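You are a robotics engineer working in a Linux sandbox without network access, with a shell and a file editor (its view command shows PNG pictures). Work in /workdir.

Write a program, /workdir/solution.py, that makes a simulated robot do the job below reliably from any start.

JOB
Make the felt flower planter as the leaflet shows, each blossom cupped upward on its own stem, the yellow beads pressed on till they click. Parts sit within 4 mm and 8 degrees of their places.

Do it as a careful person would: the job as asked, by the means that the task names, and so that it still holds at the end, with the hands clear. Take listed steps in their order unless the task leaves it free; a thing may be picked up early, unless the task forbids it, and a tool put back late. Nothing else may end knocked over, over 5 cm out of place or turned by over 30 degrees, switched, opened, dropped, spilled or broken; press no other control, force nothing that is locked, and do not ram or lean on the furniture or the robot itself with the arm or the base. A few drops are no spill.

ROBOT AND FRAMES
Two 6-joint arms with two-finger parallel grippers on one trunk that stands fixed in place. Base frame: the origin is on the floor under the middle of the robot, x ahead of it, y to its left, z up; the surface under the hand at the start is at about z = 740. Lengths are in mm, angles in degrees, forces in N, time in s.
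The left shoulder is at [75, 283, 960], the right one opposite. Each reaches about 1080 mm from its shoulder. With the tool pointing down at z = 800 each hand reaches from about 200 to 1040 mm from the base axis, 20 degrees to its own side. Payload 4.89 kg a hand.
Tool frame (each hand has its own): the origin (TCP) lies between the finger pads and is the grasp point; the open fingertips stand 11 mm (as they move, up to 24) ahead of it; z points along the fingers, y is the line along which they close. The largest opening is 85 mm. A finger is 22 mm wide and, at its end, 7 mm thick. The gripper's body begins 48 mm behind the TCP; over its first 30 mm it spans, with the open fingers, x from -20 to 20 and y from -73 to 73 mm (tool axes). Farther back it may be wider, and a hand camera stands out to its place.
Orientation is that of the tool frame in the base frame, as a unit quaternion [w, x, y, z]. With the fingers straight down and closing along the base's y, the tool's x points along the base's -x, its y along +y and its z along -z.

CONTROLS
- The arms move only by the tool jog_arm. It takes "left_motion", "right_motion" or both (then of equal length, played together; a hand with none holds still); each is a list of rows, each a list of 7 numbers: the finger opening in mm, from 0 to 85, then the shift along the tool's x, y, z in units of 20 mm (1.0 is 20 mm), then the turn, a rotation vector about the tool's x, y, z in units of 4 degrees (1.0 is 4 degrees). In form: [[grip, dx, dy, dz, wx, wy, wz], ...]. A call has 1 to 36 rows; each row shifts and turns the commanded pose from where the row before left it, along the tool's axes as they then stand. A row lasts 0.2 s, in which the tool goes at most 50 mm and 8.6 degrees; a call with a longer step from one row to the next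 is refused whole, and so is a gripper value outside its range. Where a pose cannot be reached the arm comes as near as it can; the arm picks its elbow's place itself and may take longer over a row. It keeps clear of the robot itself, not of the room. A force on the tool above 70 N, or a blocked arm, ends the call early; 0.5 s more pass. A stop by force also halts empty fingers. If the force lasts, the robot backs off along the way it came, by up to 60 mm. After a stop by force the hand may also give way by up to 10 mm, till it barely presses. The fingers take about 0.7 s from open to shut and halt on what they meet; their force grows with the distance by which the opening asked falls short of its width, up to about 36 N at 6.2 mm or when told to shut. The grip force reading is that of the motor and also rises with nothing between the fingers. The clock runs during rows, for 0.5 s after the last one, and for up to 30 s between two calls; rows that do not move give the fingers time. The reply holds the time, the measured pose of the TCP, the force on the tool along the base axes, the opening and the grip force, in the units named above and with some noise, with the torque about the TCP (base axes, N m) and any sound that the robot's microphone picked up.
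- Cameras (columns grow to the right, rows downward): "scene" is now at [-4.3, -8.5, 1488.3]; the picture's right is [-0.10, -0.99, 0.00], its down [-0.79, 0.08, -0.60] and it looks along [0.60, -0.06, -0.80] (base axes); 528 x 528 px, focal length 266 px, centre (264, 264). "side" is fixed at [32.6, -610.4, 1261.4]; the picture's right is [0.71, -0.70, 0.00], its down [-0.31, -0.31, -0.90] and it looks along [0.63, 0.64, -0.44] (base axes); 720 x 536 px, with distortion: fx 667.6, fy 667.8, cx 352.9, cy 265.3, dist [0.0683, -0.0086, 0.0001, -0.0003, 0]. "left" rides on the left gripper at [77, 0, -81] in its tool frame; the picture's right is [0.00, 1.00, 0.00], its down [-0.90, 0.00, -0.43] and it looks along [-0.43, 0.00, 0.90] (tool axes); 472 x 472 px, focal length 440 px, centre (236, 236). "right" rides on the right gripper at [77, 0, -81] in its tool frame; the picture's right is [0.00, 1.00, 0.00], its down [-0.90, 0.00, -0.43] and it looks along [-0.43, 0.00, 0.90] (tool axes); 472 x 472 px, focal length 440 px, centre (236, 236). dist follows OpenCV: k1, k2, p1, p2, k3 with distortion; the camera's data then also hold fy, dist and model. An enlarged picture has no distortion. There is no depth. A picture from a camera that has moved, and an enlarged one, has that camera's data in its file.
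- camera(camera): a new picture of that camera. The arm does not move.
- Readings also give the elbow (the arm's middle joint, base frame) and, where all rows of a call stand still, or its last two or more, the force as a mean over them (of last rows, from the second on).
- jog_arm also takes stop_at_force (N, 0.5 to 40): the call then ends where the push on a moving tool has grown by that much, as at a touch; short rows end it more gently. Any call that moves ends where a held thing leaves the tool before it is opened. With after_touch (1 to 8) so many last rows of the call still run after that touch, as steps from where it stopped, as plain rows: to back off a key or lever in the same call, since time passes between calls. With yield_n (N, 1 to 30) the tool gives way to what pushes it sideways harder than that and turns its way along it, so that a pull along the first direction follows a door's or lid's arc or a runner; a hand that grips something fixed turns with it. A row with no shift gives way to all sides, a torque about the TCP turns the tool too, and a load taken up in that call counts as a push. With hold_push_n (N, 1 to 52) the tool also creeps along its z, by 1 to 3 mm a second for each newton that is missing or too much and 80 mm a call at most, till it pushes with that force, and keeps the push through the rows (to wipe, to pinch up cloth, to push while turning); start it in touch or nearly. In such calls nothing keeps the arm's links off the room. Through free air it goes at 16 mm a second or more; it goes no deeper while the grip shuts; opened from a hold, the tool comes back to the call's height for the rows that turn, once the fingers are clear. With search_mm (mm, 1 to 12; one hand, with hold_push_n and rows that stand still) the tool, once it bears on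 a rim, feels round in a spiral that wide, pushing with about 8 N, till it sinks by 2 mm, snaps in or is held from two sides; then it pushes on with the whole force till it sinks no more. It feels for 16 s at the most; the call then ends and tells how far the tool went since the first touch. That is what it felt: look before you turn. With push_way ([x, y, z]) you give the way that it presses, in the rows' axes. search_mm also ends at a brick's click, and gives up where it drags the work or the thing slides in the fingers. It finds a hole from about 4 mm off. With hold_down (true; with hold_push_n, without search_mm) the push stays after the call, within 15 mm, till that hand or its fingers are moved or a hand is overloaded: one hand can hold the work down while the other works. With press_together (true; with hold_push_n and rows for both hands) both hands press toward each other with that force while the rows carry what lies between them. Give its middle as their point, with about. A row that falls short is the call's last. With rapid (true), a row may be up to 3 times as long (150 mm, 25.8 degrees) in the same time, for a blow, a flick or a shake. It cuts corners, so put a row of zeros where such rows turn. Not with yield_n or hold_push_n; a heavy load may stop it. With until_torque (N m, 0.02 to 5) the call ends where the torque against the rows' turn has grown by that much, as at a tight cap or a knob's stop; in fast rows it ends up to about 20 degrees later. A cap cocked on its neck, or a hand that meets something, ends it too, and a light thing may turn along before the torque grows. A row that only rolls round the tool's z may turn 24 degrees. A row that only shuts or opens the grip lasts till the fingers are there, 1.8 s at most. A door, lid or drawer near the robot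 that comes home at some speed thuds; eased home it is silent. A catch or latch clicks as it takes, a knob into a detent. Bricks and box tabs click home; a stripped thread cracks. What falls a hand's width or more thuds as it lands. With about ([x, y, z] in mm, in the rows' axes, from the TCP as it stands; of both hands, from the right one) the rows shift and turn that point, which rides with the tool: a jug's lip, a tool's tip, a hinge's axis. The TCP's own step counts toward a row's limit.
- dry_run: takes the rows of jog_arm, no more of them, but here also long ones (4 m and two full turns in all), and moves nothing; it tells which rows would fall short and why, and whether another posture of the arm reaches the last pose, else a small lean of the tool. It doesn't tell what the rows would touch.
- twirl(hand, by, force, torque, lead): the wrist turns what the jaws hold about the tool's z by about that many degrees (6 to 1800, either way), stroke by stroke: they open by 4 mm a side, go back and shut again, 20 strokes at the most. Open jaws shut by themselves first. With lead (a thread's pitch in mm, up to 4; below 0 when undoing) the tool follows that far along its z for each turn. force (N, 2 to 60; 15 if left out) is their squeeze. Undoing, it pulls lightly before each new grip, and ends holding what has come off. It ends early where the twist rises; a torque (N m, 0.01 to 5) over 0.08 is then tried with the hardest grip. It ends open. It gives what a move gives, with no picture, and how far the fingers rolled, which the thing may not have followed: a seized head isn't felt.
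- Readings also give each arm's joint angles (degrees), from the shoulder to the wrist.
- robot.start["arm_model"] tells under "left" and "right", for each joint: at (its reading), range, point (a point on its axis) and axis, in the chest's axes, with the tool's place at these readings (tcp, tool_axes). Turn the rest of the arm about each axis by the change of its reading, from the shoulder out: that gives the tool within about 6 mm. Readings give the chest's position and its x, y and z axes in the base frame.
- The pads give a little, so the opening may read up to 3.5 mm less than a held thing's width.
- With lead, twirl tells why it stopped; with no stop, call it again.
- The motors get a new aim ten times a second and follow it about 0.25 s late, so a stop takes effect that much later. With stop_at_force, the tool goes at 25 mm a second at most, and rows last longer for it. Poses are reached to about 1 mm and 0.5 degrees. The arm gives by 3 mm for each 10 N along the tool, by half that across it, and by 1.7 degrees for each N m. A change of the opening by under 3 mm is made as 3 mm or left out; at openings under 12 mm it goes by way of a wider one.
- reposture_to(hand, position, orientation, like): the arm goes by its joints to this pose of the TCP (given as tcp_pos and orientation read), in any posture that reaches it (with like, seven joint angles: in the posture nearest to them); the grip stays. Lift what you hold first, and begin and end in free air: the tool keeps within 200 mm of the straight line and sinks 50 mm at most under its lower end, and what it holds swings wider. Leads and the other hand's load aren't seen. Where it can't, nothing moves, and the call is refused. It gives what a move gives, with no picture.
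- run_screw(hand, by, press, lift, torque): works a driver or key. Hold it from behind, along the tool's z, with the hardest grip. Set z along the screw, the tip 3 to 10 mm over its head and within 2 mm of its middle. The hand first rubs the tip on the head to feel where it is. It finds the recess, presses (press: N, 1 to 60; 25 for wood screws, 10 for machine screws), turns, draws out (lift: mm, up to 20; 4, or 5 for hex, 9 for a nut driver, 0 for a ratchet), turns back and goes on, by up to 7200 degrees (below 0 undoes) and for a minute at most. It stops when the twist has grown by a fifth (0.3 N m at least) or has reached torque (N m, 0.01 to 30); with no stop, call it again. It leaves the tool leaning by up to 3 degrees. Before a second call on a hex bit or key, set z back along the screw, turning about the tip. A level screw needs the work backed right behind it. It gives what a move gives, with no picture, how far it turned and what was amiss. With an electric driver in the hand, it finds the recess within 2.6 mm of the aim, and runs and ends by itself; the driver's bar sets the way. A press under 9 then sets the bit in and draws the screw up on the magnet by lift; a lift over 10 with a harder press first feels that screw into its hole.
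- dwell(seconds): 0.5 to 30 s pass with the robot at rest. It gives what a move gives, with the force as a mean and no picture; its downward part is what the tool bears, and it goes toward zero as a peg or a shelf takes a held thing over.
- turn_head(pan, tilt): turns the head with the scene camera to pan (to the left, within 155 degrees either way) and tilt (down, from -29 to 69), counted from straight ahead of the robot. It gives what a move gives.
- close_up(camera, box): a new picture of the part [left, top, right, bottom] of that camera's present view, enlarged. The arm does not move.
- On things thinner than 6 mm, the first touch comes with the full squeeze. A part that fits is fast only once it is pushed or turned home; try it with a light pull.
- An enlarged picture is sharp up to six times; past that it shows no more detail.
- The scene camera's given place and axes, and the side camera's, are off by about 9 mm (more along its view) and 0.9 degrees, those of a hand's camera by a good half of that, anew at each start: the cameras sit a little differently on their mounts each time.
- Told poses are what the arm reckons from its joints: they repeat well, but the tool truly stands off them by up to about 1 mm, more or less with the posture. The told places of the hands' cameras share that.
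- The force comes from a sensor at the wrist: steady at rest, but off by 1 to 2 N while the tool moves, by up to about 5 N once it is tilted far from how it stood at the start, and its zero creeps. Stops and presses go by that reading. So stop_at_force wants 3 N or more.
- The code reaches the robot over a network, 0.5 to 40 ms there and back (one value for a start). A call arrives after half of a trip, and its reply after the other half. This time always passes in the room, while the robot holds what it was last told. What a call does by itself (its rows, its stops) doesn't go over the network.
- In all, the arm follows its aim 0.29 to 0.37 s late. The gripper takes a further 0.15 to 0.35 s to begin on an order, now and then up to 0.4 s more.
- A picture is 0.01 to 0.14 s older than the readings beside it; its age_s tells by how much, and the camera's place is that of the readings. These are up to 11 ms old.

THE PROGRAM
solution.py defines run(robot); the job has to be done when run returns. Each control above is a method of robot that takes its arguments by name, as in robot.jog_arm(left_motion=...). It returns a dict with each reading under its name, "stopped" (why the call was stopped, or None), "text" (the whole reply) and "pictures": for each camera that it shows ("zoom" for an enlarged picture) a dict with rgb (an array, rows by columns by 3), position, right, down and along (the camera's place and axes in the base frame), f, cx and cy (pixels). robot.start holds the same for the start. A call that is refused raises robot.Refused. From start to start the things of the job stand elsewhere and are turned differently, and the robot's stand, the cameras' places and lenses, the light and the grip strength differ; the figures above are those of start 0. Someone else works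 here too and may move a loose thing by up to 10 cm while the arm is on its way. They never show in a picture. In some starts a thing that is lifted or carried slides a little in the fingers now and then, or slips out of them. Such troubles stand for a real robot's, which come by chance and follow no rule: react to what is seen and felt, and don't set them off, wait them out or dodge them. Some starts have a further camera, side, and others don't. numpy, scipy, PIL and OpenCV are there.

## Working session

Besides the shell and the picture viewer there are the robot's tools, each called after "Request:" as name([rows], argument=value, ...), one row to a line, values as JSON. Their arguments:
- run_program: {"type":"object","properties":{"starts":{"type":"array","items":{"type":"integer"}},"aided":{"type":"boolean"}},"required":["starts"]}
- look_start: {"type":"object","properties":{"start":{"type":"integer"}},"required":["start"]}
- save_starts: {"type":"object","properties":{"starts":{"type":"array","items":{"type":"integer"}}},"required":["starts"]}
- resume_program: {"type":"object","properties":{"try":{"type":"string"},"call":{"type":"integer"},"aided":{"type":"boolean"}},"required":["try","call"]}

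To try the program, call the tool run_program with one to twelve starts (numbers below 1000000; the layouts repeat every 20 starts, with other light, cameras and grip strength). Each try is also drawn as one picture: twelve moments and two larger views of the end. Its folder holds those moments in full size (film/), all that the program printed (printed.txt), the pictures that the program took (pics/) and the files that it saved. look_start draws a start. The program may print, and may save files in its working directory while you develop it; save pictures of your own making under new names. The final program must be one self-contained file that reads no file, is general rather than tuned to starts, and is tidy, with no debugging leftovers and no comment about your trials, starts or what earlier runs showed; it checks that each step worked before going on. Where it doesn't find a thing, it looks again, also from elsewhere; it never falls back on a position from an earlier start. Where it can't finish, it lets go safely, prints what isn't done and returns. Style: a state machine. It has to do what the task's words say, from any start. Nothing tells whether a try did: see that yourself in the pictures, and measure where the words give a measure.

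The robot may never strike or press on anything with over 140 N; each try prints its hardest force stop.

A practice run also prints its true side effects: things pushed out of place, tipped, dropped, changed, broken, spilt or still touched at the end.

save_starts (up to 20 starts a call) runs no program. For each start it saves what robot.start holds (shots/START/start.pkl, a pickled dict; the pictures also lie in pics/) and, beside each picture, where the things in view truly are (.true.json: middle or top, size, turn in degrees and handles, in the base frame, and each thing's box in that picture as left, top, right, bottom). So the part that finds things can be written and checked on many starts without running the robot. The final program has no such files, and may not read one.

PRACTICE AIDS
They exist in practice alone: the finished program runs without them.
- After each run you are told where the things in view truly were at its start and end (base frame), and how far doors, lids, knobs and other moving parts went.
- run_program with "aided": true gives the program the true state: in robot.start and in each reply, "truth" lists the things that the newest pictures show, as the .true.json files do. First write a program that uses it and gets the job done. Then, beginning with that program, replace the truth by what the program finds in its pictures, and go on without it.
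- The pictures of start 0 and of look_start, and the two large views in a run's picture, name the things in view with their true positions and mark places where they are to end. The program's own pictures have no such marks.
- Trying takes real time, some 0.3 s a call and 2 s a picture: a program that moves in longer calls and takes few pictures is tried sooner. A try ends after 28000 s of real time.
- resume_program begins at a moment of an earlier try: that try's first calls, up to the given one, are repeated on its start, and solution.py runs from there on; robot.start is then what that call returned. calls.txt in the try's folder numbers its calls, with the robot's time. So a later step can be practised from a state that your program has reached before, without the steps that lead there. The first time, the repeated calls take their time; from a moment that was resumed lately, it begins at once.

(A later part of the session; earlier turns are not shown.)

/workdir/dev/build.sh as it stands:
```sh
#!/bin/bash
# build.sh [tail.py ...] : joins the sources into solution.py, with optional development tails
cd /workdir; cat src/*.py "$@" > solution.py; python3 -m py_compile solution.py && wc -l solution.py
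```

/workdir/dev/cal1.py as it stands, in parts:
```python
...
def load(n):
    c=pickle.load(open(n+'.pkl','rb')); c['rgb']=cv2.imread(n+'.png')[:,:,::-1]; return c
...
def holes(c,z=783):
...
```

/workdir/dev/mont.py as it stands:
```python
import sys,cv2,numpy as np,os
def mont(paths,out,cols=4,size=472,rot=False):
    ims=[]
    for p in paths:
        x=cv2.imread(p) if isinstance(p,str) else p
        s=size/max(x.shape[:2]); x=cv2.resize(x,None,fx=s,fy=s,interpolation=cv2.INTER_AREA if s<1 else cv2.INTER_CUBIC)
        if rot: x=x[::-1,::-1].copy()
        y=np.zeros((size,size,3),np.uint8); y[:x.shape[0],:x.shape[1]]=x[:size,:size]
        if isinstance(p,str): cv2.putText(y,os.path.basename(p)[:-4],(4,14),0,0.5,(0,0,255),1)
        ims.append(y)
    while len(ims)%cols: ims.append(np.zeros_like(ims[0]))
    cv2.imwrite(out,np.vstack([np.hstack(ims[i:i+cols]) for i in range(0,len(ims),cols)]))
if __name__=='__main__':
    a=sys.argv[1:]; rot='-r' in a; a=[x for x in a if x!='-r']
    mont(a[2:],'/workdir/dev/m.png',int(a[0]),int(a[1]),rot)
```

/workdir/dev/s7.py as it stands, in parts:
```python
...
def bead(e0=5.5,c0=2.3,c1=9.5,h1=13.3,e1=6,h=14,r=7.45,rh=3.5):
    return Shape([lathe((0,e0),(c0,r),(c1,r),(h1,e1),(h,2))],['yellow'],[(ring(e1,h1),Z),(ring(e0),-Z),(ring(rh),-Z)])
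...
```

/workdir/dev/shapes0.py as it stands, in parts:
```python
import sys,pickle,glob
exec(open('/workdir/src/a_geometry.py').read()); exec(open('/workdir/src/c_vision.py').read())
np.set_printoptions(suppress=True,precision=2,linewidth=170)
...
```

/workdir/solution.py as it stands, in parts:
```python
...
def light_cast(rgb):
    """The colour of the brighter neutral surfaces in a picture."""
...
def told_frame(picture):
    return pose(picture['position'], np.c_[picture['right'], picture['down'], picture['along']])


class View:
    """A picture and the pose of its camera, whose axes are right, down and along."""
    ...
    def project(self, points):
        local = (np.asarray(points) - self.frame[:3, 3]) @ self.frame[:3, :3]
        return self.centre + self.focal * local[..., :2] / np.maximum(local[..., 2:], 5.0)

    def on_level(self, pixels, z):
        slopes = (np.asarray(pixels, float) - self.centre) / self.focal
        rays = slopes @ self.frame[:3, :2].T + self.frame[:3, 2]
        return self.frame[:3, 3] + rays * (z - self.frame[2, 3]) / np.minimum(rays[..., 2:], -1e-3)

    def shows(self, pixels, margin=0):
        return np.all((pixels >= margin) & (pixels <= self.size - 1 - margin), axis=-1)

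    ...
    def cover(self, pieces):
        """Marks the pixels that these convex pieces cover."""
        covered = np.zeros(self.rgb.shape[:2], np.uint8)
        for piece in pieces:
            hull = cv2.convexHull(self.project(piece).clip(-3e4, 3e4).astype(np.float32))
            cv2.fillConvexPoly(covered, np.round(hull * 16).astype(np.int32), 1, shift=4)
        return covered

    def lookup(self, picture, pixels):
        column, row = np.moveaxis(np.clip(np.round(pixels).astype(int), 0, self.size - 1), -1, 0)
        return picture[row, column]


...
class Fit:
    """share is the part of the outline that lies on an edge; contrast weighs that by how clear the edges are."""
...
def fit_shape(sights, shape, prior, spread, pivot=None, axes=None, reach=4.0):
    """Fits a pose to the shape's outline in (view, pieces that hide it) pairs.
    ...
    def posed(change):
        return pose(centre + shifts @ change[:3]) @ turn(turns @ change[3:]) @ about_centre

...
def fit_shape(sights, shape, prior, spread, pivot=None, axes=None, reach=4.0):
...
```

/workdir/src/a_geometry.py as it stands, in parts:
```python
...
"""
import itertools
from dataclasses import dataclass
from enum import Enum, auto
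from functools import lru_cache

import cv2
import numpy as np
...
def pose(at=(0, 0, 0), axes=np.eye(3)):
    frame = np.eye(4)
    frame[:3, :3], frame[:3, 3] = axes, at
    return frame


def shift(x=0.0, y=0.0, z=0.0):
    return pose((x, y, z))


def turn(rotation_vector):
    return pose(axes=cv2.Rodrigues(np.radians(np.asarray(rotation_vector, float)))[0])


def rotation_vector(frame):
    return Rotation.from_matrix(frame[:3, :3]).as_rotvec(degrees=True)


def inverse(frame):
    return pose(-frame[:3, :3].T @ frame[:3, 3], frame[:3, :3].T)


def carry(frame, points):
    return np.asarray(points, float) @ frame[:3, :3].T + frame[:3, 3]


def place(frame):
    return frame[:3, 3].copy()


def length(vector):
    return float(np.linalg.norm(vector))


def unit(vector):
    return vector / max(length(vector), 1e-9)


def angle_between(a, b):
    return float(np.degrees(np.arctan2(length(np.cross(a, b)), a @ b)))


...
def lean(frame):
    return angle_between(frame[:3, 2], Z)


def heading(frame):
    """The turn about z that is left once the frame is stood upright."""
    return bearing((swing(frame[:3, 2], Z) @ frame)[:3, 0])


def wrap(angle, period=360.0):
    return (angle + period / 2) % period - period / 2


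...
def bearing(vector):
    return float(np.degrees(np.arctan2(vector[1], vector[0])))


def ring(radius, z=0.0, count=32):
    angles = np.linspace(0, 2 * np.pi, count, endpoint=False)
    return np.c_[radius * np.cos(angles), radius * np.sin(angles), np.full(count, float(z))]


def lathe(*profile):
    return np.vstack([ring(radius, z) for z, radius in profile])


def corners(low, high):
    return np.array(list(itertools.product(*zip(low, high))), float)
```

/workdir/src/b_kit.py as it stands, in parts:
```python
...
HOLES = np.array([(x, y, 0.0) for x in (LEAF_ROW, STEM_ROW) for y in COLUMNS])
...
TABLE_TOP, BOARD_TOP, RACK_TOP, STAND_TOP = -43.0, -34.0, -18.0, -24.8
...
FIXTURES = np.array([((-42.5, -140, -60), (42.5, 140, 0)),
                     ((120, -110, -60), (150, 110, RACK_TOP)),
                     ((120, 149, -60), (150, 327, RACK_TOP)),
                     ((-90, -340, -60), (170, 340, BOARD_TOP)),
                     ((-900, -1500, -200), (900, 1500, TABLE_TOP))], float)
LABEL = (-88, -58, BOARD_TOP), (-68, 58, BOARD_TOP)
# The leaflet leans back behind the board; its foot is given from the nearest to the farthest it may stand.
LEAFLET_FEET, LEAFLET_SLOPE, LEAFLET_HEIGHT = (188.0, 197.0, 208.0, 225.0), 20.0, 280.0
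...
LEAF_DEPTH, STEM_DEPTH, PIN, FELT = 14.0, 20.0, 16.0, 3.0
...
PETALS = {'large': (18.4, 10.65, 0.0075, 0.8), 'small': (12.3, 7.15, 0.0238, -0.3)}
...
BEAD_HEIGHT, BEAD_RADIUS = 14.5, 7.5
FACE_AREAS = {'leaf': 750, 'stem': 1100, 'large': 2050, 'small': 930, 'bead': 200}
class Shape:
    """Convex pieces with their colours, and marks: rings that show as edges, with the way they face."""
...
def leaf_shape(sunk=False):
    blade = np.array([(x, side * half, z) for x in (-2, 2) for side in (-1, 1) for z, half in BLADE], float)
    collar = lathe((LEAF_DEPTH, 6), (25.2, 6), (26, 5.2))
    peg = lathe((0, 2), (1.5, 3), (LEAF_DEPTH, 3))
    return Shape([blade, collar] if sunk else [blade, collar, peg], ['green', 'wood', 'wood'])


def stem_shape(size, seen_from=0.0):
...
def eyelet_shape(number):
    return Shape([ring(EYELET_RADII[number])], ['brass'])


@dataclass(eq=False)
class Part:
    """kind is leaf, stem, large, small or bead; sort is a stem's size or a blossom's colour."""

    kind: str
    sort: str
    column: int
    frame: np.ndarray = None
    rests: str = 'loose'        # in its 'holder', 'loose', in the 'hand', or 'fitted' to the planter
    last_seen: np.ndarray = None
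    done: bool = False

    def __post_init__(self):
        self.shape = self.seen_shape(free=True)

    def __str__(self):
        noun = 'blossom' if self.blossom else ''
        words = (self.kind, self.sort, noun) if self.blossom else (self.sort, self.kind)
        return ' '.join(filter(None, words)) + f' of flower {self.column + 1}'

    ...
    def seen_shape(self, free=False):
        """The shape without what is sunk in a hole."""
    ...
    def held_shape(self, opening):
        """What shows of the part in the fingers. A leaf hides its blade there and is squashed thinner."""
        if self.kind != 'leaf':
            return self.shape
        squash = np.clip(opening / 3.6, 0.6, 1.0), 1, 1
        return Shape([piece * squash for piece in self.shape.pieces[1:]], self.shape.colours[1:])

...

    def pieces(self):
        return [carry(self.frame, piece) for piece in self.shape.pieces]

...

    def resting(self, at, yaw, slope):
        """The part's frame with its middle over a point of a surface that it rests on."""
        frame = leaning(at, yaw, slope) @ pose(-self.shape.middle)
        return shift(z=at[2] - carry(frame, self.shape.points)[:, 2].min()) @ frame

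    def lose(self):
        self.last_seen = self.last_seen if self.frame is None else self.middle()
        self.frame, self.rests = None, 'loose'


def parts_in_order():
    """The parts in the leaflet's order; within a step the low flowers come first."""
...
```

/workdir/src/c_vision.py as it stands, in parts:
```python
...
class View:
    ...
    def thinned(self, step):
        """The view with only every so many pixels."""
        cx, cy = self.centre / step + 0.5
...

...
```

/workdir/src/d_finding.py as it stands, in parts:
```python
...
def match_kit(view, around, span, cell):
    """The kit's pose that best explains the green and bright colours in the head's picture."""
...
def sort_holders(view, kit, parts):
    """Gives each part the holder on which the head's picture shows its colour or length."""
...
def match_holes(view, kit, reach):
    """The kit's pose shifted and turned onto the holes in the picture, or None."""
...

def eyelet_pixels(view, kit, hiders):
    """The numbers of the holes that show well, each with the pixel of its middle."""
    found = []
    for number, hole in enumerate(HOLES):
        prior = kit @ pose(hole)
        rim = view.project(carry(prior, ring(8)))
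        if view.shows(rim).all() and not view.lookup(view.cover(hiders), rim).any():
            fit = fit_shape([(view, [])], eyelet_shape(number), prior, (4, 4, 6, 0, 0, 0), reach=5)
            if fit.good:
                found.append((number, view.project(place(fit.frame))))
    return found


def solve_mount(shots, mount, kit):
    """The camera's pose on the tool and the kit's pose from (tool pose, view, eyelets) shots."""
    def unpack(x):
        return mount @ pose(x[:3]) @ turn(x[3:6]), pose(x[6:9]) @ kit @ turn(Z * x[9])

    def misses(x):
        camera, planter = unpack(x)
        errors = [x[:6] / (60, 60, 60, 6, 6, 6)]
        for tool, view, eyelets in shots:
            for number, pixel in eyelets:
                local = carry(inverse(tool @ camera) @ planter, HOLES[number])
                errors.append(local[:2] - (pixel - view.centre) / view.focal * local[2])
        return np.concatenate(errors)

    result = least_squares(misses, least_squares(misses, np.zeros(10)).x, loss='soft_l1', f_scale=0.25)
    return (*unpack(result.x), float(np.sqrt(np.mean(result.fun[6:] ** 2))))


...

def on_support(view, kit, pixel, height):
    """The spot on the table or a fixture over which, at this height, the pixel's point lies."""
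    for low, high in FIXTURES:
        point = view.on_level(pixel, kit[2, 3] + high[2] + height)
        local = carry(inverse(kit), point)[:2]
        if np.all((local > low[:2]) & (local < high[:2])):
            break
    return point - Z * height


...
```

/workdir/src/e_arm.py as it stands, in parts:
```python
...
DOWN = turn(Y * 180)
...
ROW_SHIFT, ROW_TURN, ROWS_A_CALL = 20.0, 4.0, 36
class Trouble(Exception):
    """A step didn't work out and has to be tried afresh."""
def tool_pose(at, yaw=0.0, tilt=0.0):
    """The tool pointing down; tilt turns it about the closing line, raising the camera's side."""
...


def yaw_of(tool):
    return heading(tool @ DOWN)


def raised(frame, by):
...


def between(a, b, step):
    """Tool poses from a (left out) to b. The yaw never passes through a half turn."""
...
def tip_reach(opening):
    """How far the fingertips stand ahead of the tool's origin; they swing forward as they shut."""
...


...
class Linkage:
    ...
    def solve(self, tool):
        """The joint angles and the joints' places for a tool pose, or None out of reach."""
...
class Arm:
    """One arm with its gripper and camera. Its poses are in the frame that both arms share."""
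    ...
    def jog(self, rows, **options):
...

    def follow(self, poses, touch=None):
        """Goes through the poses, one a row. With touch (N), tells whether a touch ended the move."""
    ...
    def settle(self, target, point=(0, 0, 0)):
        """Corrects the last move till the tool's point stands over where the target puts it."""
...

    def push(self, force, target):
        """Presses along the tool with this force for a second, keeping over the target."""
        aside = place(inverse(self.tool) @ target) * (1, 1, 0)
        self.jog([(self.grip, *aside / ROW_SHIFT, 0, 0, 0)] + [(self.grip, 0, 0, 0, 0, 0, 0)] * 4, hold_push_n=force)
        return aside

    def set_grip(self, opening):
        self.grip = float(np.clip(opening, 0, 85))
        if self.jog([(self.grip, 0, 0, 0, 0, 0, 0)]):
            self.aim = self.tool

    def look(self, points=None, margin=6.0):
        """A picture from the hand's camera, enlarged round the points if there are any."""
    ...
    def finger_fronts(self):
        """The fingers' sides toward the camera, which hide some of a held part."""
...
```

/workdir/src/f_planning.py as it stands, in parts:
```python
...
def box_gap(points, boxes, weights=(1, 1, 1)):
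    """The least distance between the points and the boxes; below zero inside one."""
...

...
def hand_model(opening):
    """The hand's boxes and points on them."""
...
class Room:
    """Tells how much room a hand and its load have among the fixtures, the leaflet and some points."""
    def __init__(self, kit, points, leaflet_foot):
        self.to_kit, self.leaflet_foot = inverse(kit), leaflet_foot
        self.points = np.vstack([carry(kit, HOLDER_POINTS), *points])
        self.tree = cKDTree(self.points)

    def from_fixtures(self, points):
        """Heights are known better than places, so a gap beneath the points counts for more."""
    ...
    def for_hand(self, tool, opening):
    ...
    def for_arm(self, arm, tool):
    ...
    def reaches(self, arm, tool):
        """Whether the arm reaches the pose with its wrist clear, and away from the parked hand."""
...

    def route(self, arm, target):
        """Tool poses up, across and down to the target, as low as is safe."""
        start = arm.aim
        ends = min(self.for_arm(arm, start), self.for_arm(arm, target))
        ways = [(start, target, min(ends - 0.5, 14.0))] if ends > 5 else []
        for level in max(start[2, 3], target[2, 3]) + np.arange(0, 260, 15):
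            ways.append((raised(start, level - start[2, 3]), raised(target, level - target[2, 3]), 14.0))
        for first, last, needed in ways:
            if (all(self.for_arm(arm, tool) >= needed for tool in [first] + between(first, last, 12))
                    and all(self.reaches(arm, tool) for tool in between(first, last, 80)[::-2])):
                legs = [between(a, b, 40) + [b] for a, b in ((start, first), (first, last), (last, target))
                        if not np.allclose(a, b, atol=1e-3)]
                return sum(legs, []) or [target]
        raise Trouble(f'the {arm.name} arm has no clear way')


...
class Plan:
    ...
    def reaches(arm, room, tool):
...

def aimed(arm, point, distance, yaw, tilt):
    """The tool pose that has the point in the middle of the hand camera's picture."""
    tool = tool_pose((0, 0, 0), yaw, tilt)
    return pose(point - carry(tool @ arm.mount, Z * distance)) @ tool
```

```bash
cd /workdir && for s in 1 5 9; do awk '/ PICK /{k=$3; n=0} /^ *[0-9.]+ +[rl] /{n++; if (n==2 && k!="") {for(i=1;i<=NF;i++) if($i=="open") printf "%s %s/%s; ", k,$(i+1),$(i+3); k=""}}' runs/012_start$s/log.txt; echo; done; python3 dev/mont.py 5 300 $(for i in 0 1 2 3 4 5 6 7 8 9 10 11 12 13 14 15 16 17 18 19; do python3 -c "
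import cv2
a=cv2.imread('shots/$i/pics/000_scene.png'); cv2.imwrite('/tmp/sc$i.png',a[130:400,:])"; echo /tmp/sc$i.png; done); python3 -c "
import cv2,numpy as np
a=cv2.imread('/workdir/dev/m.png'); cv2.imwrite('/workdir/dev/m.png',np.vstack([a[i*300:i*300+155] for i in range(4)]))"
```

```text
leaf 2.4/34.8; leaf 2.4/34.9; leaf 2.4/35.2; leaf 2.4/34.4; bead 14.9/22.5; bead 14.9/22.0; short 15.6/21.4; short 16.1/20.0; long 15.6/19.9; long 15.6/18.7; large 54.5/19.0; large 54.5/19.6; large 54.5/19.5; large 54.5/19.6; small 36.5/23.5; small 36.5/23.6; small 36.5/24.0; small 36.5/23.2; bead 14.9/22.6; bead 14.9/22.7; bead 14.9/22.8; bead 14.9/22.6; 
leaf 2.6/31.9; leaf 2.6/31.5; leaf 2.6/31.9; leaf 2.6/31.7; bead 14.7/20.7; bead 14.7/20.6; short 16.0/19.2; short 15.7/19.5; long 15.7/19.8; long 15.7/19.8; large 54.4/18.4; large 54.4/18.2; large 54.4/18.5; large 54.4/18.4; small 36.5/21.9; small 36.5/21.9; small 36.5/22.0; small 36.5/22.6; bead 14.7/21.7; bead 14.7/20.5; bead 14.7/21.9; bead 14.7/21.3; 
leaf 2.3/34.3; leaf 2.3/33.9; leaf 2.3/34.1; leaf 2.3/34.1; bead 14.8/22.3; bead 14.8/23.0; bead 15.1/22.0; bead 14.8/22.2; short 16.1/21.1; short 15.6/20.4; long 15.6/20.0; long 15.6/20.4; large 54.3/19.7; large 54.3/19.1; large 54.3/19.5; large 54.3/19.6; small 36.4/19.5; small 36.4/19.0; small 36.4/19.9; small 36.4/19.6; bead 14.8/22.7; bead 14.8/21.8; bead 14.8/19.5; bead 14.8/22.1; 
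```

View /workdir/dev/m.png

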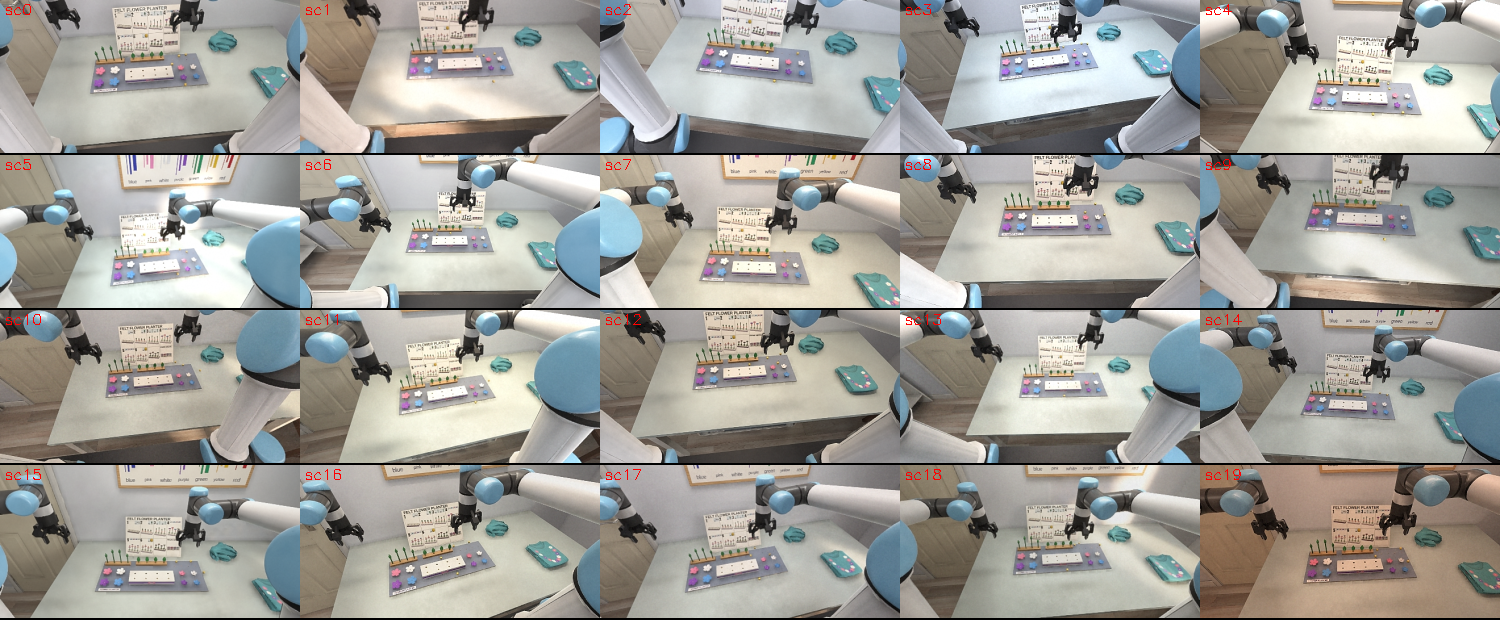

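```bash
cd /workdir && python3 - <<'E'
def edit(p, *pairs):
    s=open(p).read()
    for a,b in pairs:
        assert s.count(a)==1,(p,a,s.count(a))
        s=s.replace(a,b)
    open(p,'w').write(s)
def cut(p,a,b,new):
    s=open(p).read(); i=s.index(a); j=s.index(b,i) if b else len(s)
    open(p,'w').write(s[:i]+new+s[j:])

edit('src/a_geometry.py',('import itertools\n','import itertools\nfrom collections import Counter\n'))
edit('src/b_kit.py',
 ("LABEL = (-88, -58, BOARD_TOP), (-68, 58, BOARD_TOP)","LABEL = (-88, 186, BOARD_TOP), (-68, 335, BOARD_TOP)"),
 ("return Shape([blade, collar] if sunk else [blade, collar, peg], ['green', 'wood', 'wood'])","return Shape([blade] if sunk else [blade, collar, peg], ['green', 'wood', 'wood'])"),
 ("    done: bool = False\n","    clicked: bool = False\n    done: bool = False\n"),
 ('''        if self.kind != 'leaf':
            return self.shape
        squash''','''        if self.kind != 'leaf' or opening > 6:
            return self.shape
        squash'''),
 ("A leaf hides its blade there and is squashed thinner.","A leaf held by its faces hides its blade and is squashed."),
 ('''    def resting(self, at, yaw, slope):
        """The part's frame with its middle over a point of a surface that it rests on."""
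        frame = leaning(at, yaw, slope) @ pose(-self.shape.middle)
        return shift(z=at[2] - carry(frame, self.shape.points)[:, 2].min()) @ frame
''','''    def posed(self, middle, yaw, slope):
        return leaning(middle, yaw, slope) @ pose(-self.shape.middle)
'''),
 ('''    def pieces(self):
''','''    def points(self):
        return carry(self.frame, self.shape.points)

    def pieces(self):
'''))

cut('src/d_finding.py','def eyelet_pixels','def solve_mount','''def eyelet_pixels(view, kit, numbers):
    """Those of the holes that show well, each as its number and the pixel of its middle."""
    fits = [fit_shape([(view, [])], eyelet_shape(number), kit @ pose(HOLES[number]), (4, 4, 12, 0, 0, 0), reach=5)
            for number in numbers]
    return [(number, view.project(place(fit.frame))) for number, fit in zip(numbers, fits) if fit.good]


''')
cut('src/d_finding.py','def on_support',None,'''def on_support(view, kit, pixel):
    """The spot on the table or a fixture that the pixel shows."""
    for low, high in FIXTURES:
        point = view.on_level(pixel, kit[2, 3] + high[2])
        local = carry(inverse(kit), point)[:2]
        if np.all((local > low[:2]) & (local < high[:2])):
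            break
    return point


def settled(kit, part, frame):
    """The frame moved up or down till the part rests on what is under it, if it nearly does."""
    local = carry(inverse(kit) @ frame, part.shape.points)
    over = np.all((local[:, None, :2] > FIXTURES[:, 0, :2] + 1) & (local[:, None, :2] < FIXTURES[:, 1, :2] - 1), axis=2)
    gap = (local[:, 2] - FIXTURES[over.argmax(1), 1, 2]).min()
    return shift(z=-gap) @ frame if abs(gap) < 3.5 else frame


def disc(size):
    return cv2.getStructuringElement(cv2.MORPH_ELLIPSE, (int(size) | 1,) * 2)


def among_curves(view, scale, ignored):
    """Marks what lies among curved edges, which is all that shows of white felt on the planter or the table."""
    down, right = np.gradient(cv2.GaussianBlur(np.sqrt(view.rgb.mean(2) + 10), (0, 0), max(0.35 * scale, 0.6)))
    slope, doubled = np.hypot(down, right) * scale, 2 * np.arctan2(down, right)
    edges = (slope - cv2.blur(slope, (int(6 * scale) + 1,) * 2) > max(0.025, 2.5 * np.median(slope))) & ~ignored
    total, cos, sin = (cv2.GaussianBlur(np.float32(edges * factor), (0, 0), 6 * scale)
                       for factor in (1, np.cos(doubled), np.sin(doubled)))
    curved = np.uint8(edges & (np.hypot(cos, sin) < 0.8 * total))
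    return cv2.morphologyEx(curved, cv2.MORPH_CLOSE, disc(24 * scale)) > 0


class Sighting:
    """A patch in a view, with the ray through its middle and the spot where that ray ends."""

    def __init__(self, view, kit, patch):
        self.view, self.patch = view, patch
        self.spot = on_support(view, kit, np.argwhere(patch).mean(0)[::-1])
        self.ray = unit(self.spot - place(view.frame))
        self.area = patch.sum() * (view.depth(self.spot) / view.focal) ** 2
        self.hiders = []

    def over_spot(self, heights):
        return self.spot + np.outer(heights, self.ray / self.ray[2])

    def misses(self, point):
        return length(np.cross(point - self.spot, self.ray))


def sightings_in(view, kit, part, others, hand):
    """The patches of the part's colour and size that neither the other parts nor the hand account for."""
    scale = view.focal / view.depth(view.on_level(view.centre, kit[2, 3]))
    white = part.colour == 'white'
    known = hand + [piece for other in others if white or other.colour == part.colour for piece in other.pieces()]
    if white or part.kind == 'bead':
        known += [carry(kit, points) for points in [corners(*LABEL)] + [ring(6) + hole for hole in HOLES]]
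    ignored = cv2.dilate(view.cover(known), disc(4 * scale)) > 0
    mask = (view.mask(part.colour) > 0.4) & ~ignored & (among_curves(view, scale, ignored) if white else True)
    mask = cv2.morphologyEx(np.uint8(mask), cv2.MORPH_OPEN, disc((9 if white else 5 if part.blossom else 2) * scale))
    count, labels = cv2.connectedComponents(cv2.dilate(mask, disc(14 * scale)) if part.colour == 'green' else mask)
    found = [Sighting(view, kit, (labels == label) & (mask > 0)) for label in range(1, count)]
    return [each for each in found
            if 0.15 < each.area / FACE_AREAS[part.kind] < 5 and carry(inverse(kit), each.spot)[0] < 245]


def crossing(*sightings):
    """The point nearest to the sightings' rays."""
    planes = [np.eye(3) - np.outer(each.ray, each.ray) + 1e-5 * np.eye(3) for each in sightings]
    return np.linalg.solve(sum(planes), sum(plane @ each.spot for plane, each in zip(planes, sightings)))


def match_patches(sightings, part, random):
    """The poses in which the part covers its patches best, found by random steps that get shorter."""
    pieces = [piece for piece, colour in zip(part.shape.pieces, part.shape.colours) if colour == part.colour]
    pivot = part.shape.middle if part.kind != 'leaf' else pieces[0].mean(0)
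    coarse = [(each.view.thinned(4), each.patch[::4, ::4], each.hiders) for each in sightings]
    coarse = [(view, patch, ~patch & (view.cover(hiders) == 0)) for view, patch, hiders in coarse]

    def overlap(frame):
        placed = [carry(frame, piece - pivot) for piece in pieces]
        covers = ((view.cover(placed) > 0, patch, ground) for view, patch, ground in coarse)
        return sum((cover & patch).sum() / (patch.sum() + (cover & ground).sum() + 1) for cover, patch, ground in covers)

    def climb(frame):
        best = overlap(frame)
        for size in np.geomspace(4, 0.6, 160):
            trial = pose(random.normal(0, size, 3)) @ frame @ turn(random.normal(0, size * 150 / part.shape.size, 3))
            best, frame = max((best, frame), (overlap(trial), trial), key=lambda pair: pair[0])
        return frame

    starts = [pose(crossing(*sightings), axes) for axes in Rotation.from_quat(random.normal(size=(900, 4))).as_matrix()]
    found = sorted(map(climb, sorted(starts, key=overlap)[-7:]), key=overlap)[-3:]
    return [frame @ turn(X * flip) @ pose(-pivot) for frame in found for flip in (0, 180)]


def fit_loose(sightings, part, random):
    """Fits a leaf, a stem or a blossom that may lie any way round."""
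    sights, spread = [(each.view, each.hiders) for each in sightings], (3, 3, 3, 8, 8, 8)
    priors = match_patches(sightings, part, random)
    if part.colour == 'white':
        priors += [part.posed(crossing(*sightings), yaw, slope) for slope in (0, 180) for yaw in range(0, 72, 18)]
    best = max((fit_shape(sights, part.shape, prior, spread, reach=5) for prior in priors), key=lambda fit: fit.share)
    return fit_shape(sights, part.shape, best.frame, spread, reach=2)


def fit_bead(sighting, kit, bead, middle):
    """Fits a bead that stands upright, lies on its side or rests on its dome."""
    best = Fit(None)
    for slope, step, tilt in BEAD_ATTITUDES:
        priors = [settled(kit, bead, bead.posed(middle, yaw, slope)) for yaw in range(0, 360, step)]
        fits = [fit_shape([(sighting.view, sighting.hiders)], bead.shape, prior, (3, 3, 0.1, tilt, tilt, 10), reach=3)
                for prior in priors]
        best = max([best] + fits, key=lambda fit: fit.contrast)
        if best.contrast > 0.75:
            break
    return best


def hole_down(view, frame):
    """The bead's frame with its foot at the end with the dark hole, or None if neither end shows well."""
    facing = unit(place(view.frame) - carry(frame, Z * BEAD_HEIGHT / 2)) @ frame[:3, 2]
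    if abs(facing) < 0.45:
        return None
    end = BEAD_HEIGHT * (facing > 0)
    middle, rim = (np.median(view.lookup(view.rgb[..., 1], view.project(carry(frame, ring(radius, end)))))
                   for radius in (1.5, 4.5))
    return frame @ shift(z=BEAD_HEIGHT) @ turn(Y * 180) if (middle < 0.8 * rim) == (facing > 0) else frame


''')
edit('src/d_finding.py',('''def on_support''','''# The slopes that a bead comes to rest at, the step of the turns tried and how far the slope may be off.
BEAD_ATTITUDES = ((0, 360, 0), (90, 20, 0), (145, 30, 8), (172, 120, 8), (118, 30, 8), (55, 30, 12), (25, 60, 12))


def on_support'''))

edit('src/f_planning.py',
 ("        self.tree = cKDTree(self.points)\n","        self.tree = cKDTree(self.points)\n        self.reached = {}\n"),
 ('''    def route(self''','''    def reaches_down(self, arm, tool):
        """Whether the arm reaches the pose and can come down to it from above."""
        key = arm.name, tool.tobytes()
        if key not in self.reached:
            self.reached[key] = all(self.reaches(arm, raised(tool, by)) for by in (130, 0))
        return self.reached[key]

    def route(self'''))
cut('src/f_planning.py','@dataclass\nclass Move','def aimed','''PICK_TILTS = (0, -14, 14, -28, 28, -40, 42, 52, 62)
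PUT_TILTS = (-48, -38, -28, -14, 0, 14, 28, 42, 52, 62, 68)
# Where on a pad a part may be held: how far behind its tip, and how far from its middle line.
PAD_SPOTS = ([(depth, 0) for depth in (8, 5.5, 3.3, 1.3)]
             + [(depth, side * aside) for depth, aside in ((6, 5), (3.3, 6.5), (2.2, 8.5), (1, 9.8)) for side in (-1, 1)])


@dataclass
class Move:
    """A way to take a part: the frames it may be taken in and put down in, and how the fingers hold it.

    hold is the part's pose in the tool's frame, and width what lies between the pads.
    """

    sources: list
    goals: Iterable
    hold: np.ndarray
    width: float
    cost: float = 0.0
    home: bool = True

    @property
    def open(self):
        return max(self.width + 12, 20.0)

    @property
    def shut(self):
        return max(self.width - 5.5, 0.0)

    @property
    def release(self):
        return max(self.width + 7, 16.0)


@dataclass
class Plan:
    """Which arm makes which move, from where to where."""

    arm: Arm
    move: Move
    source: np.ndarray
    goal: np.ndarray
    cost: float

    @property
    def pick(self):
        return self.source @ inverse(self.move.hold)


def gripping(at_pads, width, depth, aside):
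    """The tool pose that has the point at_pads so far behind the fingertips and off the pads' middle line."""
    return at_pads @ shift(-aside, 0, depth - tip_reach(width))


def spun(frame, period):
    """The frames that a part of this period can't be told from."""
    return [frame @ turn(Z * spin) for spin in np.arange(0, 360, period or 15)]


def moves_upright(part, home):
    """The ways to take an upright part along its axis to its place."""
    def move(width, height, depth, spin=0.0, off_axis=0.0, aside=0.0, cost=0.0):
        tool = gripping(turn(Z * spin) @ shift(0, off_axis, height) @ DOWN, width, depth, aside)
        return Move(spun(part.frame, part.period), spun(home, part.period), inverse(tool), width, cost)

    if part.kind == 'leaf':
        return [move(4, 48, 10, spin=90)]
    if part.kind == 'stem':
        return [move(16, part.shape.top - PIN - 6, 14)]
    if part.kind == 'bead':
        return [move(2 * BEAD_RADIUS, BEAD_HEIGHT / 2, 3, aside=aside, cost=abs(aside) / 2) for aside in (0, -6, 6)]
    # One pad meets one petal of a blossom and the other meets two.
    middle, radius = PETALS[part.kind][:2]
    one, two = middle + radius, middle * np.cos(np.radians(36)) + radius
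    height = 2.0 if part.kind == 'large' else 4.6
    return [move(one + two, height + higher, 0, spin, side * (one - two) / 2, cost=3 * higher)
            for higher in (0, 3.5) for spin, side in ((0, -1), (180, 1))]


def grip_lines(part):
    """Where else the pads can meet the part: a point and a direction in its frame, the width there and a cost."""
    up = part.frame[2, :3]
    across = [unit(np.cross(Z, up))] if abs(up[2]) < 0.98 else ring(1, count=24)[:12] @ part.frame[:3, :3]
    if part.kind == 'leaf':
        return [(Z * 45, Y, 24.5, 0), (Z * 48, X, 4, 0)] + [(Z * 19, way, 12, 3) for way in across]
    if part.kind == 'stem':
        seat = part.shape.top - PIN
        return [(Z * z, way, width, cost) for z, width, cost in ((seat - 6, 16, 0), (seat - 38, 8, 0.5), (25, 8, 3))
                for way in across]
    if part.kind == 'bead':
        return [(part.shape.middle, way, 2 * BEAD_RADIUS, 0) for way in across] + [(part.shape.middle, Z, BEAD_HEIGHT, 3)]
    # Across the two petals that flank a third.
    middle, radius, curve, rise = PETALS[part.kind]
    along, half = middle * np.cos(np.radians(72)), middle * np.sin(np.radians(72)) + radius
    height = rise + curve * (along ** 2 + half ** 2) + 0.5
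    return [(carry(petal, (along, 0, height)), petal[:3, 1], 2 * half, 0) for petal in spun(turn(Z * -90), 72)]


def holds(part, room):
    """The ways in which the fingers have room to take the part as it lies, as moves that have no goal yet."""
    found = []
    for (point, way, width, cost), side, tilt in itertools.product(grip_lines(part), (1, -1), PICK_TILTS):
        way = side * part.frame[:3, :3] @ way
        if abs(way[2]) > 0.65:
            continue
        down = unit(np.cross(way, np.cross(way, Z)))
        at_pads = pose(carry(part.frame, point), np.c_[np.cross(way, down), way, down]) @ turn(Y * tilt)
        for depth, aside in PAD_SPOTS:
            tool = gripping(at_pads, width, depth, aside)
            move = Move([part.frame], [], inverse(tool) @ part.frame, width,
                        cost + 7 / min(depth, 11 - abs(aside)) + abs(tilt) / 60 + 4 * abs(way[2]))
            if (room.for_hand(tool, width) > 1 and any(rate_stands(room, move.sources, move.hold, move.open))
                    and box_gap(carry(move.hold, part.shape.points), hand_model(round(width + 4))[0]) > 0):
                found.append(move)
    return found


def moves_tilted(part, moves, home):
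    """Those of the holds that take a leaf or a stem to its hole with its foot in the camera's sight."""
    return [replace(move, goals=spun(home, part.period), cost=move.cost + 6 * move.hold[0, 2] ** 2)
            for move in moves if move.hold[0, 2] < 0.1 and move.hold[2, 2] < -0.6]


def moves_aside(part, moves, spots):
    """The ways to put the part down on a spare spot: a leaf or a stem lying flat, anything else upright."""
    def goals(frame):
        # What doesn't stand has its axis along the board's edge, which leaves room for a leaning hand.
        yaws = np.arange(0, 360, 30) if lean(frame) < 30 else np.array([-90, 90]) - bearing(frame[:3, 2])
        return (spot @ turn(Z * yaw) @ frame for spot in spots for yaw in yaws)

    def laid(move, tilt):
        tool = tool_pose((0, 0, 0), 0, tilt)
        frame = tool @ move.hold
        lowest = carry(frame, part.shape.points)[:, 2].min()
        fall = max(lowest - carry(tool, hand_model(round(move.width))[1])[:, 2].min() + 0.6, 0)
        frame = pose((*-carry(frame, part.shape.middle)[:2], fall - lowest)) @ frame
        amiss = abs(lean(frame) - 90) if part.kind in ('leaf', 'stem') else lean(frame)
        # Short of standing on its rim, a blossom topples onto its foot.
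        cost = amiss / 15 + 15 * (amiss > 90) + 0.8 * max(amiss - 80, 0) if part.blossom else amiss / 4
        cost += move.cost + abs(tilt) / 60 + fall * (0.3 if part.blossom else 1.5)
        return replace(move, goals=goals(frame), cost=cost, home=False)

    return [best for move in moves
            for best in sorted((laid(move, tilt) for tilt in PUT_TILTS), key=lambda each: each.cost)[:2]]


def rate_stands(room, frames, hold, opening):
    """The frames at which the hand has room to come down on the part, each with its tool pose and a cost."""
    for frame in frames:
        tool = frame @ inverse(hold)
        if tool[2, 2] < -0.3 and abs(yaw_of(tool)) < 166:
            gap = room.for_hand(tool, opening)
            if gap > 1:
                gap = min(gap, *(room.for_hand(raised(tool, by), opening) for by in (12, 25, 45, 70, 100)))
            if gap > 1:
                yield frame, tool, 12 / min(gap, 10) + max(abs(yaw_of(tool)) - 110, 0) / 30


def plan_move(arms, pick_room, put_room, move):
    """The cheapest way for an arm to make the move, or None; the first arm is preferred."""
    picks = list(rate_stands(pick_room, move.sources, move.hold, move.open))
    if not any(pick_room.reaches_down(arm, pick) for _, pick, _ in picks for arm in arms):
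        return None
    puts, options = rate_stands(put_room, move.goals, move.hold, move.release), []
    for (source, pick, pick_cost), (goal, put, put_cost) in itertools.product(picks, puts):
        cost = move.cost + pick_cost + put_cost + abs(yaw_of(put) - yaw_of(pick)) / 120
        for rank, arm in enumerate(arms):
            way = length(place(pick) - place(arm.parking)) / 400 + abs(yaw_of(pick) - yaw_of(arm.aim)) / 240
            options.append((Plan(arm, move, source, goal, cost + way + 0.4 * rank), pick, put))
    return next((plan for plan, pick, put in sorted(options, key=lambda option: option[0].cost)
                 if pick_room.reaches_down(plan.arm, pick) and put_room.reaches_down(plan.arm, put)), None)


def plan_transfer(arms, pick_room, put_room, moves):
    """The best of the first few moves that can be made, cheapest first, or None."""
    plans = (plan_move(arms, pick_room, put_room, move) for move in sorted(moves, key=lambda move: move.cost))
    return min(itertools.islice(filter(None, plans), 6), key=lambda plan: plan.cost, default=None)


''')
edit('src/a_geometry.py',('from dataclasses import dataclass\n','from dataclasses import dataclass, replace\n'),('from functools import lru_cache\n','from functools import lru_cache\nfrom typing import Iterable\n'))
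E
cat > src/g_job.py <<'E'
# ---------------------------------------------------------------------------------------------
# The job, as a state machine
# ---------------------------------------------------------------------------------------------

TRIES = 14
TOUCH = 4.0
LOOK_HEIGHT = 55.0
PRESS_FORCES = (16, 24, 32, 42, 52)
# Fingers that hold a small blossom or a bead would bear on the cup below before the part is home.
LEFT_SHORT = {'small': 2.5, 'bead': 6.0}
# How far back from its hole or pin, and how far above it, a part is held for aiming.
HOVER = {'leaf': (10, 14), 'stem': (10, 14), 'large': (28, 30), 'small': (22, 26), 'bead': (12, 18)}
# Where to try next, along the tool's x and y, after a part has missed its hole or pin.
NUDGES = ((0, 0), (0, 0), (-1.5, 0), (1.5, 0), (0, 1.5), (0, -1.5))

# A stance is the tool's (yaw, tilt). Of a group of them, the first that is clear and within reach is taken.
# Calibration: where along the planter the camera is aimed, from how far, and in which stances.
CALIBRATION_VIEWS = ((0, 300, ((0, 0), (0, -12), (0, 12))),
                     (-50, 190, ((85, 0), (85, -12), (85, 12), (85, 24))),
                     (-70, 190, ((0, 25), (40, 25), (-40, 25), (0, 12), (0, 0))),
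                     (70, 190, ((0, -22), (-40, -22), (40, -22), (0, -12))),
                     (50, 190, ((-85, 0), (-85, -12), (-85, 12), (-85, 24))))
SURVEY_STANCES = (((0, 10), (0, 0), (0, -12), (0, 20)), ((90, 15), (-90, 15), (60, 0), (-60, 0)))
SIDE_STANCES = (((75, 0), (55, 0), (100, 10)), ((-75, 0), (-55, 0), (-100, 10)),
                ((0, -5), (0, 8), (0, -15)), ((0, 45), (0, 32), (150, 5), (-150, 5)))
# Middles of the survey pictures and spots for setting things down, in the kit's frame.
SURVEY = ((60, -220), (60, 30), (40, -450), (-140, -220), (40, 260), (-140, 30), (-140, -450), (-140, 260), (40, 480))
SPARE_SPOTS = [(x, y) for x in (-135, -175) for y in range(-280, 281, 40)]


class State(Enum):
    FIND_KIT = auto()
    CALIBRATE = auto()
    CHOOSE = auto()
    SEARCH = auto()
    LOCATE = auto()
    PICK = auto()
    SET_DOWN = auto()
    AIM = auto()
    INSERT = auto()
    PRESS = auto()
    VERIFY = auto()
    RECOVER = auto()
    FINISH = auto()
    END = auto()


class Job:
    """Each state is the method of its name, which returns the next state."""

    def __init__(self, robot):
        self.robot = robot
        self.arms = [Arm(robot, 'right'), Arm(robot, 'left')]
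        self.parts = parts_in_order()
        self.kit = self.part = self.plan = self.entry = None
        self.leaflet_foot = LEAFLET_FEET[0]
        self.tries = Counter()      # for each part, how often it had to be tried afresh or set aside
        self.misses = 0             # how often aiming or fitting has failed in the present grip
        self.random = np.random.default_rng(0)

    def run(self):
        state = State.FIND_KIT
        while state is not State.END:
            try:
                state = getattr(self, state.name.lower())()
            except (Trouble, self.robot.Refused) as trouble:
                print(f'{self.part or "kit"}: {trouble}')
                self.tries[self.part] += 1
                state = State.RECOVER if self.tries[self.part] < 2 * TRIES else State.END
        missing = [str(part) for part in self.parts if not part.done]
        print('Not done: ' + ', '.join(missing) if missing else 'The planter is finished.')

    # Moving and measuring ---------------------------------------------------------------------

    @property
    def arm(self):
        """The arm at work; the other one is parked."""
        return self.arms[0]

    def placed(self, *but):
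        """The parts whose places are known and that aren't in the hand."""
        return [part for part in self.parts if part.frame is not None and part.rests != 'hand' and part not in but]

    def room(self, *without):
        return Room(self.kit, [part.points() for part in self.placed(*without)], self.leaflet_foot)

    def go(self, arm, target):
        if arm is not self.arm:
            self.arm.follow(self.room().route(self.arm, self.arm.parking))
            self.arms.reverse()
        arm.follow(self.room().route(arm, target))

    def face(self, point, distance, stances, arms=None):
        """Points a hand's camera at the point, from farther off if need be. Tells whether that could be done."""
        room = self.room()
        arms = arms or sorted(self.arms, key=lambda arm: length(point - place(arm.parking)) - 250 * (arm is self.arm))
        for farther, arm, (yaw, tilt) in itertools.product((0, 60, 120), arms, stances):
            tool = aimed(arm, point, distance + farther, yaw, tilt)
            if room.for_arm(arm, tool) > 15 and room.reaches(arm, tool):
                self.go(arm, tool)
                return True
        return False

    def hiders(self, view, part, middle):
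        """The hand, its load and what stands between the camera and the part's middle."""
        pieces = [piece for other in self.placed(part) for piece in other.pieces()]
        tops = [carry(self.kit, corners((*low[:2], high[2]), high)) for low, high in FIXTURES[:3]]
        return (self.arm.hiders() + [top for top in tops if top[0, 2] > middle[2]]
                + [piece for piece in pieces if view.depth(piece.mean(0)) < view.depth(middle) - 10])

    def measure(self, part, prior, spread, pivot=None, reach=4.0):
        """Looks at a part that isn't in the hand and fits its pose."""
        shape = part.seen_shape()
        view = self.arm.look(carry(prior, shape.points), margin=reach + 3)
        hiders = self.hiders(view, part, carry(prior, shape.middle))
        return fit_shape([(view, hiders)], shape, prior, spread, pivot, reach=reach)

    def home(self, part, like=None):
        """The part's frame in its place, of its look-alike turns the one nearest to that of like."""
        home = self.kit @ part.goal
        if like is None:
            return home
        spin = heading(like) - heading(home)
        return home @ turn(Z * (spin - wrap(spin, part.period) if part.period else spin))

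    def off_home(self, part):
        """How far the part is from its place: the larger shift of its two ends, and the turn."""
        home, ends = self.home(part, part.frame), np.outer((0, part.shape.top), Z)
        shifts = np.linalg.norm(carry(part.frame, ends) - carry(home, ends), axis=1)
        return shifts.max(), length(rotation_vector(inverse(home) @ part.frame))

    def let_go(self):
        arm = self.arm
        arm.load.frame, arm.load = arm.tool @ arm.hold, None
        arm.set_grip(self.plan.move.release)

    # Getting ready ----------------------------------------------------------------------------

    def find_kit(self):
        for arm in self.arms:
            arm.move(arm.parking)
        for pan, tilt in ((0, 50), (25, 55), (-25, 55), (0, 35)):
            self.robot.turn_head(pan=pan, tilt=tilt)
            picture = self.robot.camera(camera='scene')['pictures']['scene']
            view = View(picture, told_frame(picture), light_cast(picture['rgb']))
            kit = match_kit(view, np.array([620.0, 0.0, 783.0]), (300, 400), 4)
            if kit is not None:
                box = view.box(carry(kit, corners((-90, -340, BOARD_TOP), (170, 340, 100))), 10)
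                picture = self.robot.close_up(camera='scene', box=box)['pictures']['zoom']
                view = View(picture, told_frame(picture), view.cast)
                self.kit = match_kit(view, place(kit), (40, 40), 2)
            if self.kit is not None:
                sort_holders(view, self.kit, self.parts)
                return State.CALIBRATE
        raise Trouble('the head camera does not see it')

    def shoot_holes(self, arm, view, kit):
        """Close pictures of the pairs of holes that the view shows, as (tool pose, view, eyelets) shots."""
        fingers, shots = view.cover(arm.hiders()), []
        for column in range(4):
            rims = {number: carry(kit, ring(8) + HOLES[number]) for number in (column, column + 4)}
            pixels = {number: view.project(rim) for number, rim in rims.items()}
            numbers = [number for number, rim in pixels.items()
                       if view.shows(rim).all() and not view.lookup(fingers, rim).any()]
            if numbers:
                close = arm.look(np.vstack([rims[number] for number in numbers]))
                shots.append((arm.tool, close, eyelet_pixels(close, kit, numbers)))
        return shots

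    def calibrate(self):
        """Finds how a hand's camera sits, and where the planter stands, from several views of the holes."""
        arm = next(arm for arm in self.arms if not arm.calibrated)
        kit, series = self.kit, []
        for y, distance, stances in CALIBRATION_VIEWS:
            if self.face(carry(kit, Y * y), distance, stances, [arm]):
                view = arm.look()
                matched = match_holes(view, kit, 25 if series else 50)
                if matched is not None:
                    kit = kit if series else matched
                    series.append(self.shoot_holes(arm, view, matched))
        if sum(sum(len(eyelets) for _, _, eyelets in shots) > 1 for shots in series) < 4:
            raise Trouble(f'the {arm.name} camera does not see the holes well')
        mount, kit, error = solve_mount(sum(series, []), arm.mount, kit)
        if error > 0.8:
            raise Trouble(f'the views of the {arm.name} camera do not agree')
        arm.mount, arm.calibrated = mount, True
        if all(each.calibrated for each in self.arms):
            arm.bias = self.kit @ inverse(kit)
            arm.aim = arm.bias @ arm.aim
            return State.CHOOSE
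        for part in self.placed():
            part.frame = kit @ inverse(self.kit) @ part.frame
        self.kit = kit
        return State.CALIBRATE

    # Finding a part ---------------------------------------------------------------------------

    def choose(self):
        """A part that was lost, else the leaflet's next. Awkward beads are set aside before the stems go in."""
        waiting = [part for part in self.parts if not part.done]
        if not waiting or max(self.tries.values(), default=0) > TRIES:
            return State.FINISH
        lost = (part for part in waiting if part.frame is None and part.last_seen is not None)
        awkward = (part for part in waiting if waiting[0].kind != 'leaf' and part.kind == 'bead' and not self.handy(part))
        part = self.part = next(itertools.chain(lost, awkward, waiting))
        if part.frame is None:
            return State.SEARCH
        if part.rests != 'fitted':
            return State.LOCATE
        self.face(part.middle(), 200, sum(SIDE_STANCES[2::-1], ()))
        return State.PRESS if part.kind == 'bead' and not part.clicked else State.VERIFY

    def handy(self, bead):
        """Whether the bead stands upright where it can be picked once the flowers are up."""
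        if bead.frame is None or bead.rests == 'fitted':
            return bead.frame is not None
        flowers = [carry(self.home(part), part.shape.points) for part in self.parts]
        room = Room(self.kit, flowers + [part.points() for part in self.placed(bead)], LEAFLET_FEET[0])
        move = moves_upright(bead, self.home(bead))[0]
        stands = rate_stands(room, move.sources, move.hold, move.open + 4)
        return lean(bead.frame) < 10 and any(room.reaches_down(arm, tool) for _, tool, _ in stands for arm in self.arms)

    def search(self):
        """Looks where the part was last seen, then over the table, nearest first."""
        part = self.part
        lost = [other for other in self.parts if other.frame is None and (other is part or other.kind == 'bead' == part.kind)]
        middles = [carry(self.kit, (x, y, BOARD_TOP)) for x, y in SURVEY]
        if part.last_seen is not None:
            last = np.r_[part.last_seen[:2], middles[0][2]]
            middles = sorted(middles + [last], key=lambda middle: length(middle - last))
        for stances, middle in itertools.product(SURVEY_STANCES, middles):
            for arm in self.arms:
                arm.grip = 85.0
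            if self.face(middle, 380, stances):
                sightings = sightings_in(self.arm.look(), self.kit, part, self.placed(), self.arm.hiders())
                for first in sorted(sightings, key=lambda each: length(each.spot - middle))[:len(lost) + 2]:
                    if lost and self.examine(lost[0], first):
                        self.found(lost.pop(0))
            if not lost:
                break
        if part.frame is None:
            raise Trouble('it is nowhere to be seen')
        return State.CHOOSE

    def found(self, part):
        """Tells from where a part was found whether it is in its place after all."""
        shift_off, turn_off = self.off_home(part)
        part.rests = 'fitted' if shift_off < 7 and turn_off < 12 else 'loose'
        part.done = part.rests == 'fitted' and (part.clicked if part.kind == 'bead' else shift_off < 3.5 and turn_off < 6)

    def sight(self, part, points, first):
        """The patch in a picture of the points that shows the same thing as the first sighting, or None."""
        view = self.arm.look(points, margin=0.7 * part.shape.size + 14)

        def mismatch(sighting):
            middle = crossing(first, sighting)
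            height = middle[2] - first.spot[2]
            return first.misses(middle) + 0.01 * height if -20 < height < 200 else np.inf

        best = min(sightings_in(view, self.kit, part, self.placed(), self.arm.hiders()), key=mismatch, default=None)
        if best is None or mismatch(best) > 3 + 0.15 * part.shape.size:
            return None
        best.hiders = self.hiders(view, part, crossing(first, best))
        return best

    def examine(self, part, first):
        """Finds the pose of what a distant sighting shows, from several sides. Tells whether it is the part."""
        points, sightings = first.over_spot((0, 50, 150)), []
        order = sorted(SIDE_STANCES[:2], key=lambda stances: abs(stances[0][0] - yaw_of(self.arm.aim)))
        for stances in (order[0], SIDE_STANCES[2], order[1], SIDE_STANCES[3])[::1]:
            if len(sightings) == (1 if part.kind == 'bead' else 3):
                break
            if not self.face(np.median(points, axis=0), 240, stances):
                continue
            seen = self.sight(part, points, first)
            if seen and len(points) > 1 and angle_between(seen.ray, first.ray) > 12:
                points = crossing(first, seen)[None]
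                seen = self.sight(part, points, first)
            if seen and len(points) == 1:
                sightings.append(seen)
        if part.kind == 'bead' and sightings:
            part.frame = self.bead_pose(part, sightings[0], sightings[0].over_spot([points[0, 2] - sightings[0].spot[2]])[0])
        elif len(sightings) > 1 and (fit := fit_loose(sightings, part, self.random)).share > 0.48:
            part.frame = settled(self.kit, part, fit.frame)
        return part.frame is not None

    def bead_pose(self, bead, sighting, middle):
        """Fits the bead and looks at one of its ends to tell which has the hole."""
        fit = fit_bead(sighting, self.kit, bead, middle)
        if not fit.good:
            return None
        frame, along = hole_down(sighting.view, fit.frame), wrap(bearing(fit.frame[:3, 2]), 180)
        for yaw in (along, np.clip(wrap(along + 180), -150, 150)):
            if frame is None and self.face(middle, 190, ((yaw, -12), (yaw, -4))):
                view = self.arm.look(middle[None], margin=16)
                sights = [(view, self.hiders(view, bead, middle))]
                again = fit_shape(sights, bead.shape, fit.frame, (3, 3, 0.1, 2, 2, 8), reach=6)
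                frame = hole_down(view, again.frame) if again.good else None
        return frame

    # Taking a part ----------------------------------------------------------------------------

    def spare_spots(self, part):
        room = self.room(part)
        spots = [self.kit @ shift(x, y, TABLE_TOP) for x, y in SPARE_SPOTS]
        spots = [spot for spot in spots if room.tree.query(place(spot))[0] > 50 + part.shape.size / 2]
        return sorted(spots, key=lambda spot: length(place(spot) - part.middle()))[:9:3]

    def options(self, part, room):
        """Lists of moves, the best first: straight to its place if its turn has come, else to a spare spot."""
        due = part is next(other for other in self.parts if not other.done)
        home = raised(self.home(part), LEFT_SHORT.get(part.kind, 0))
        if due and lean(part.frame) < (20 if part.blossom else 10):
            yield moves_upright(part, home)
        moves = holds(part, room)
        if due and part.kind in ('leaf', 'stem'):
            yield moves_tilted(part, moves, home)
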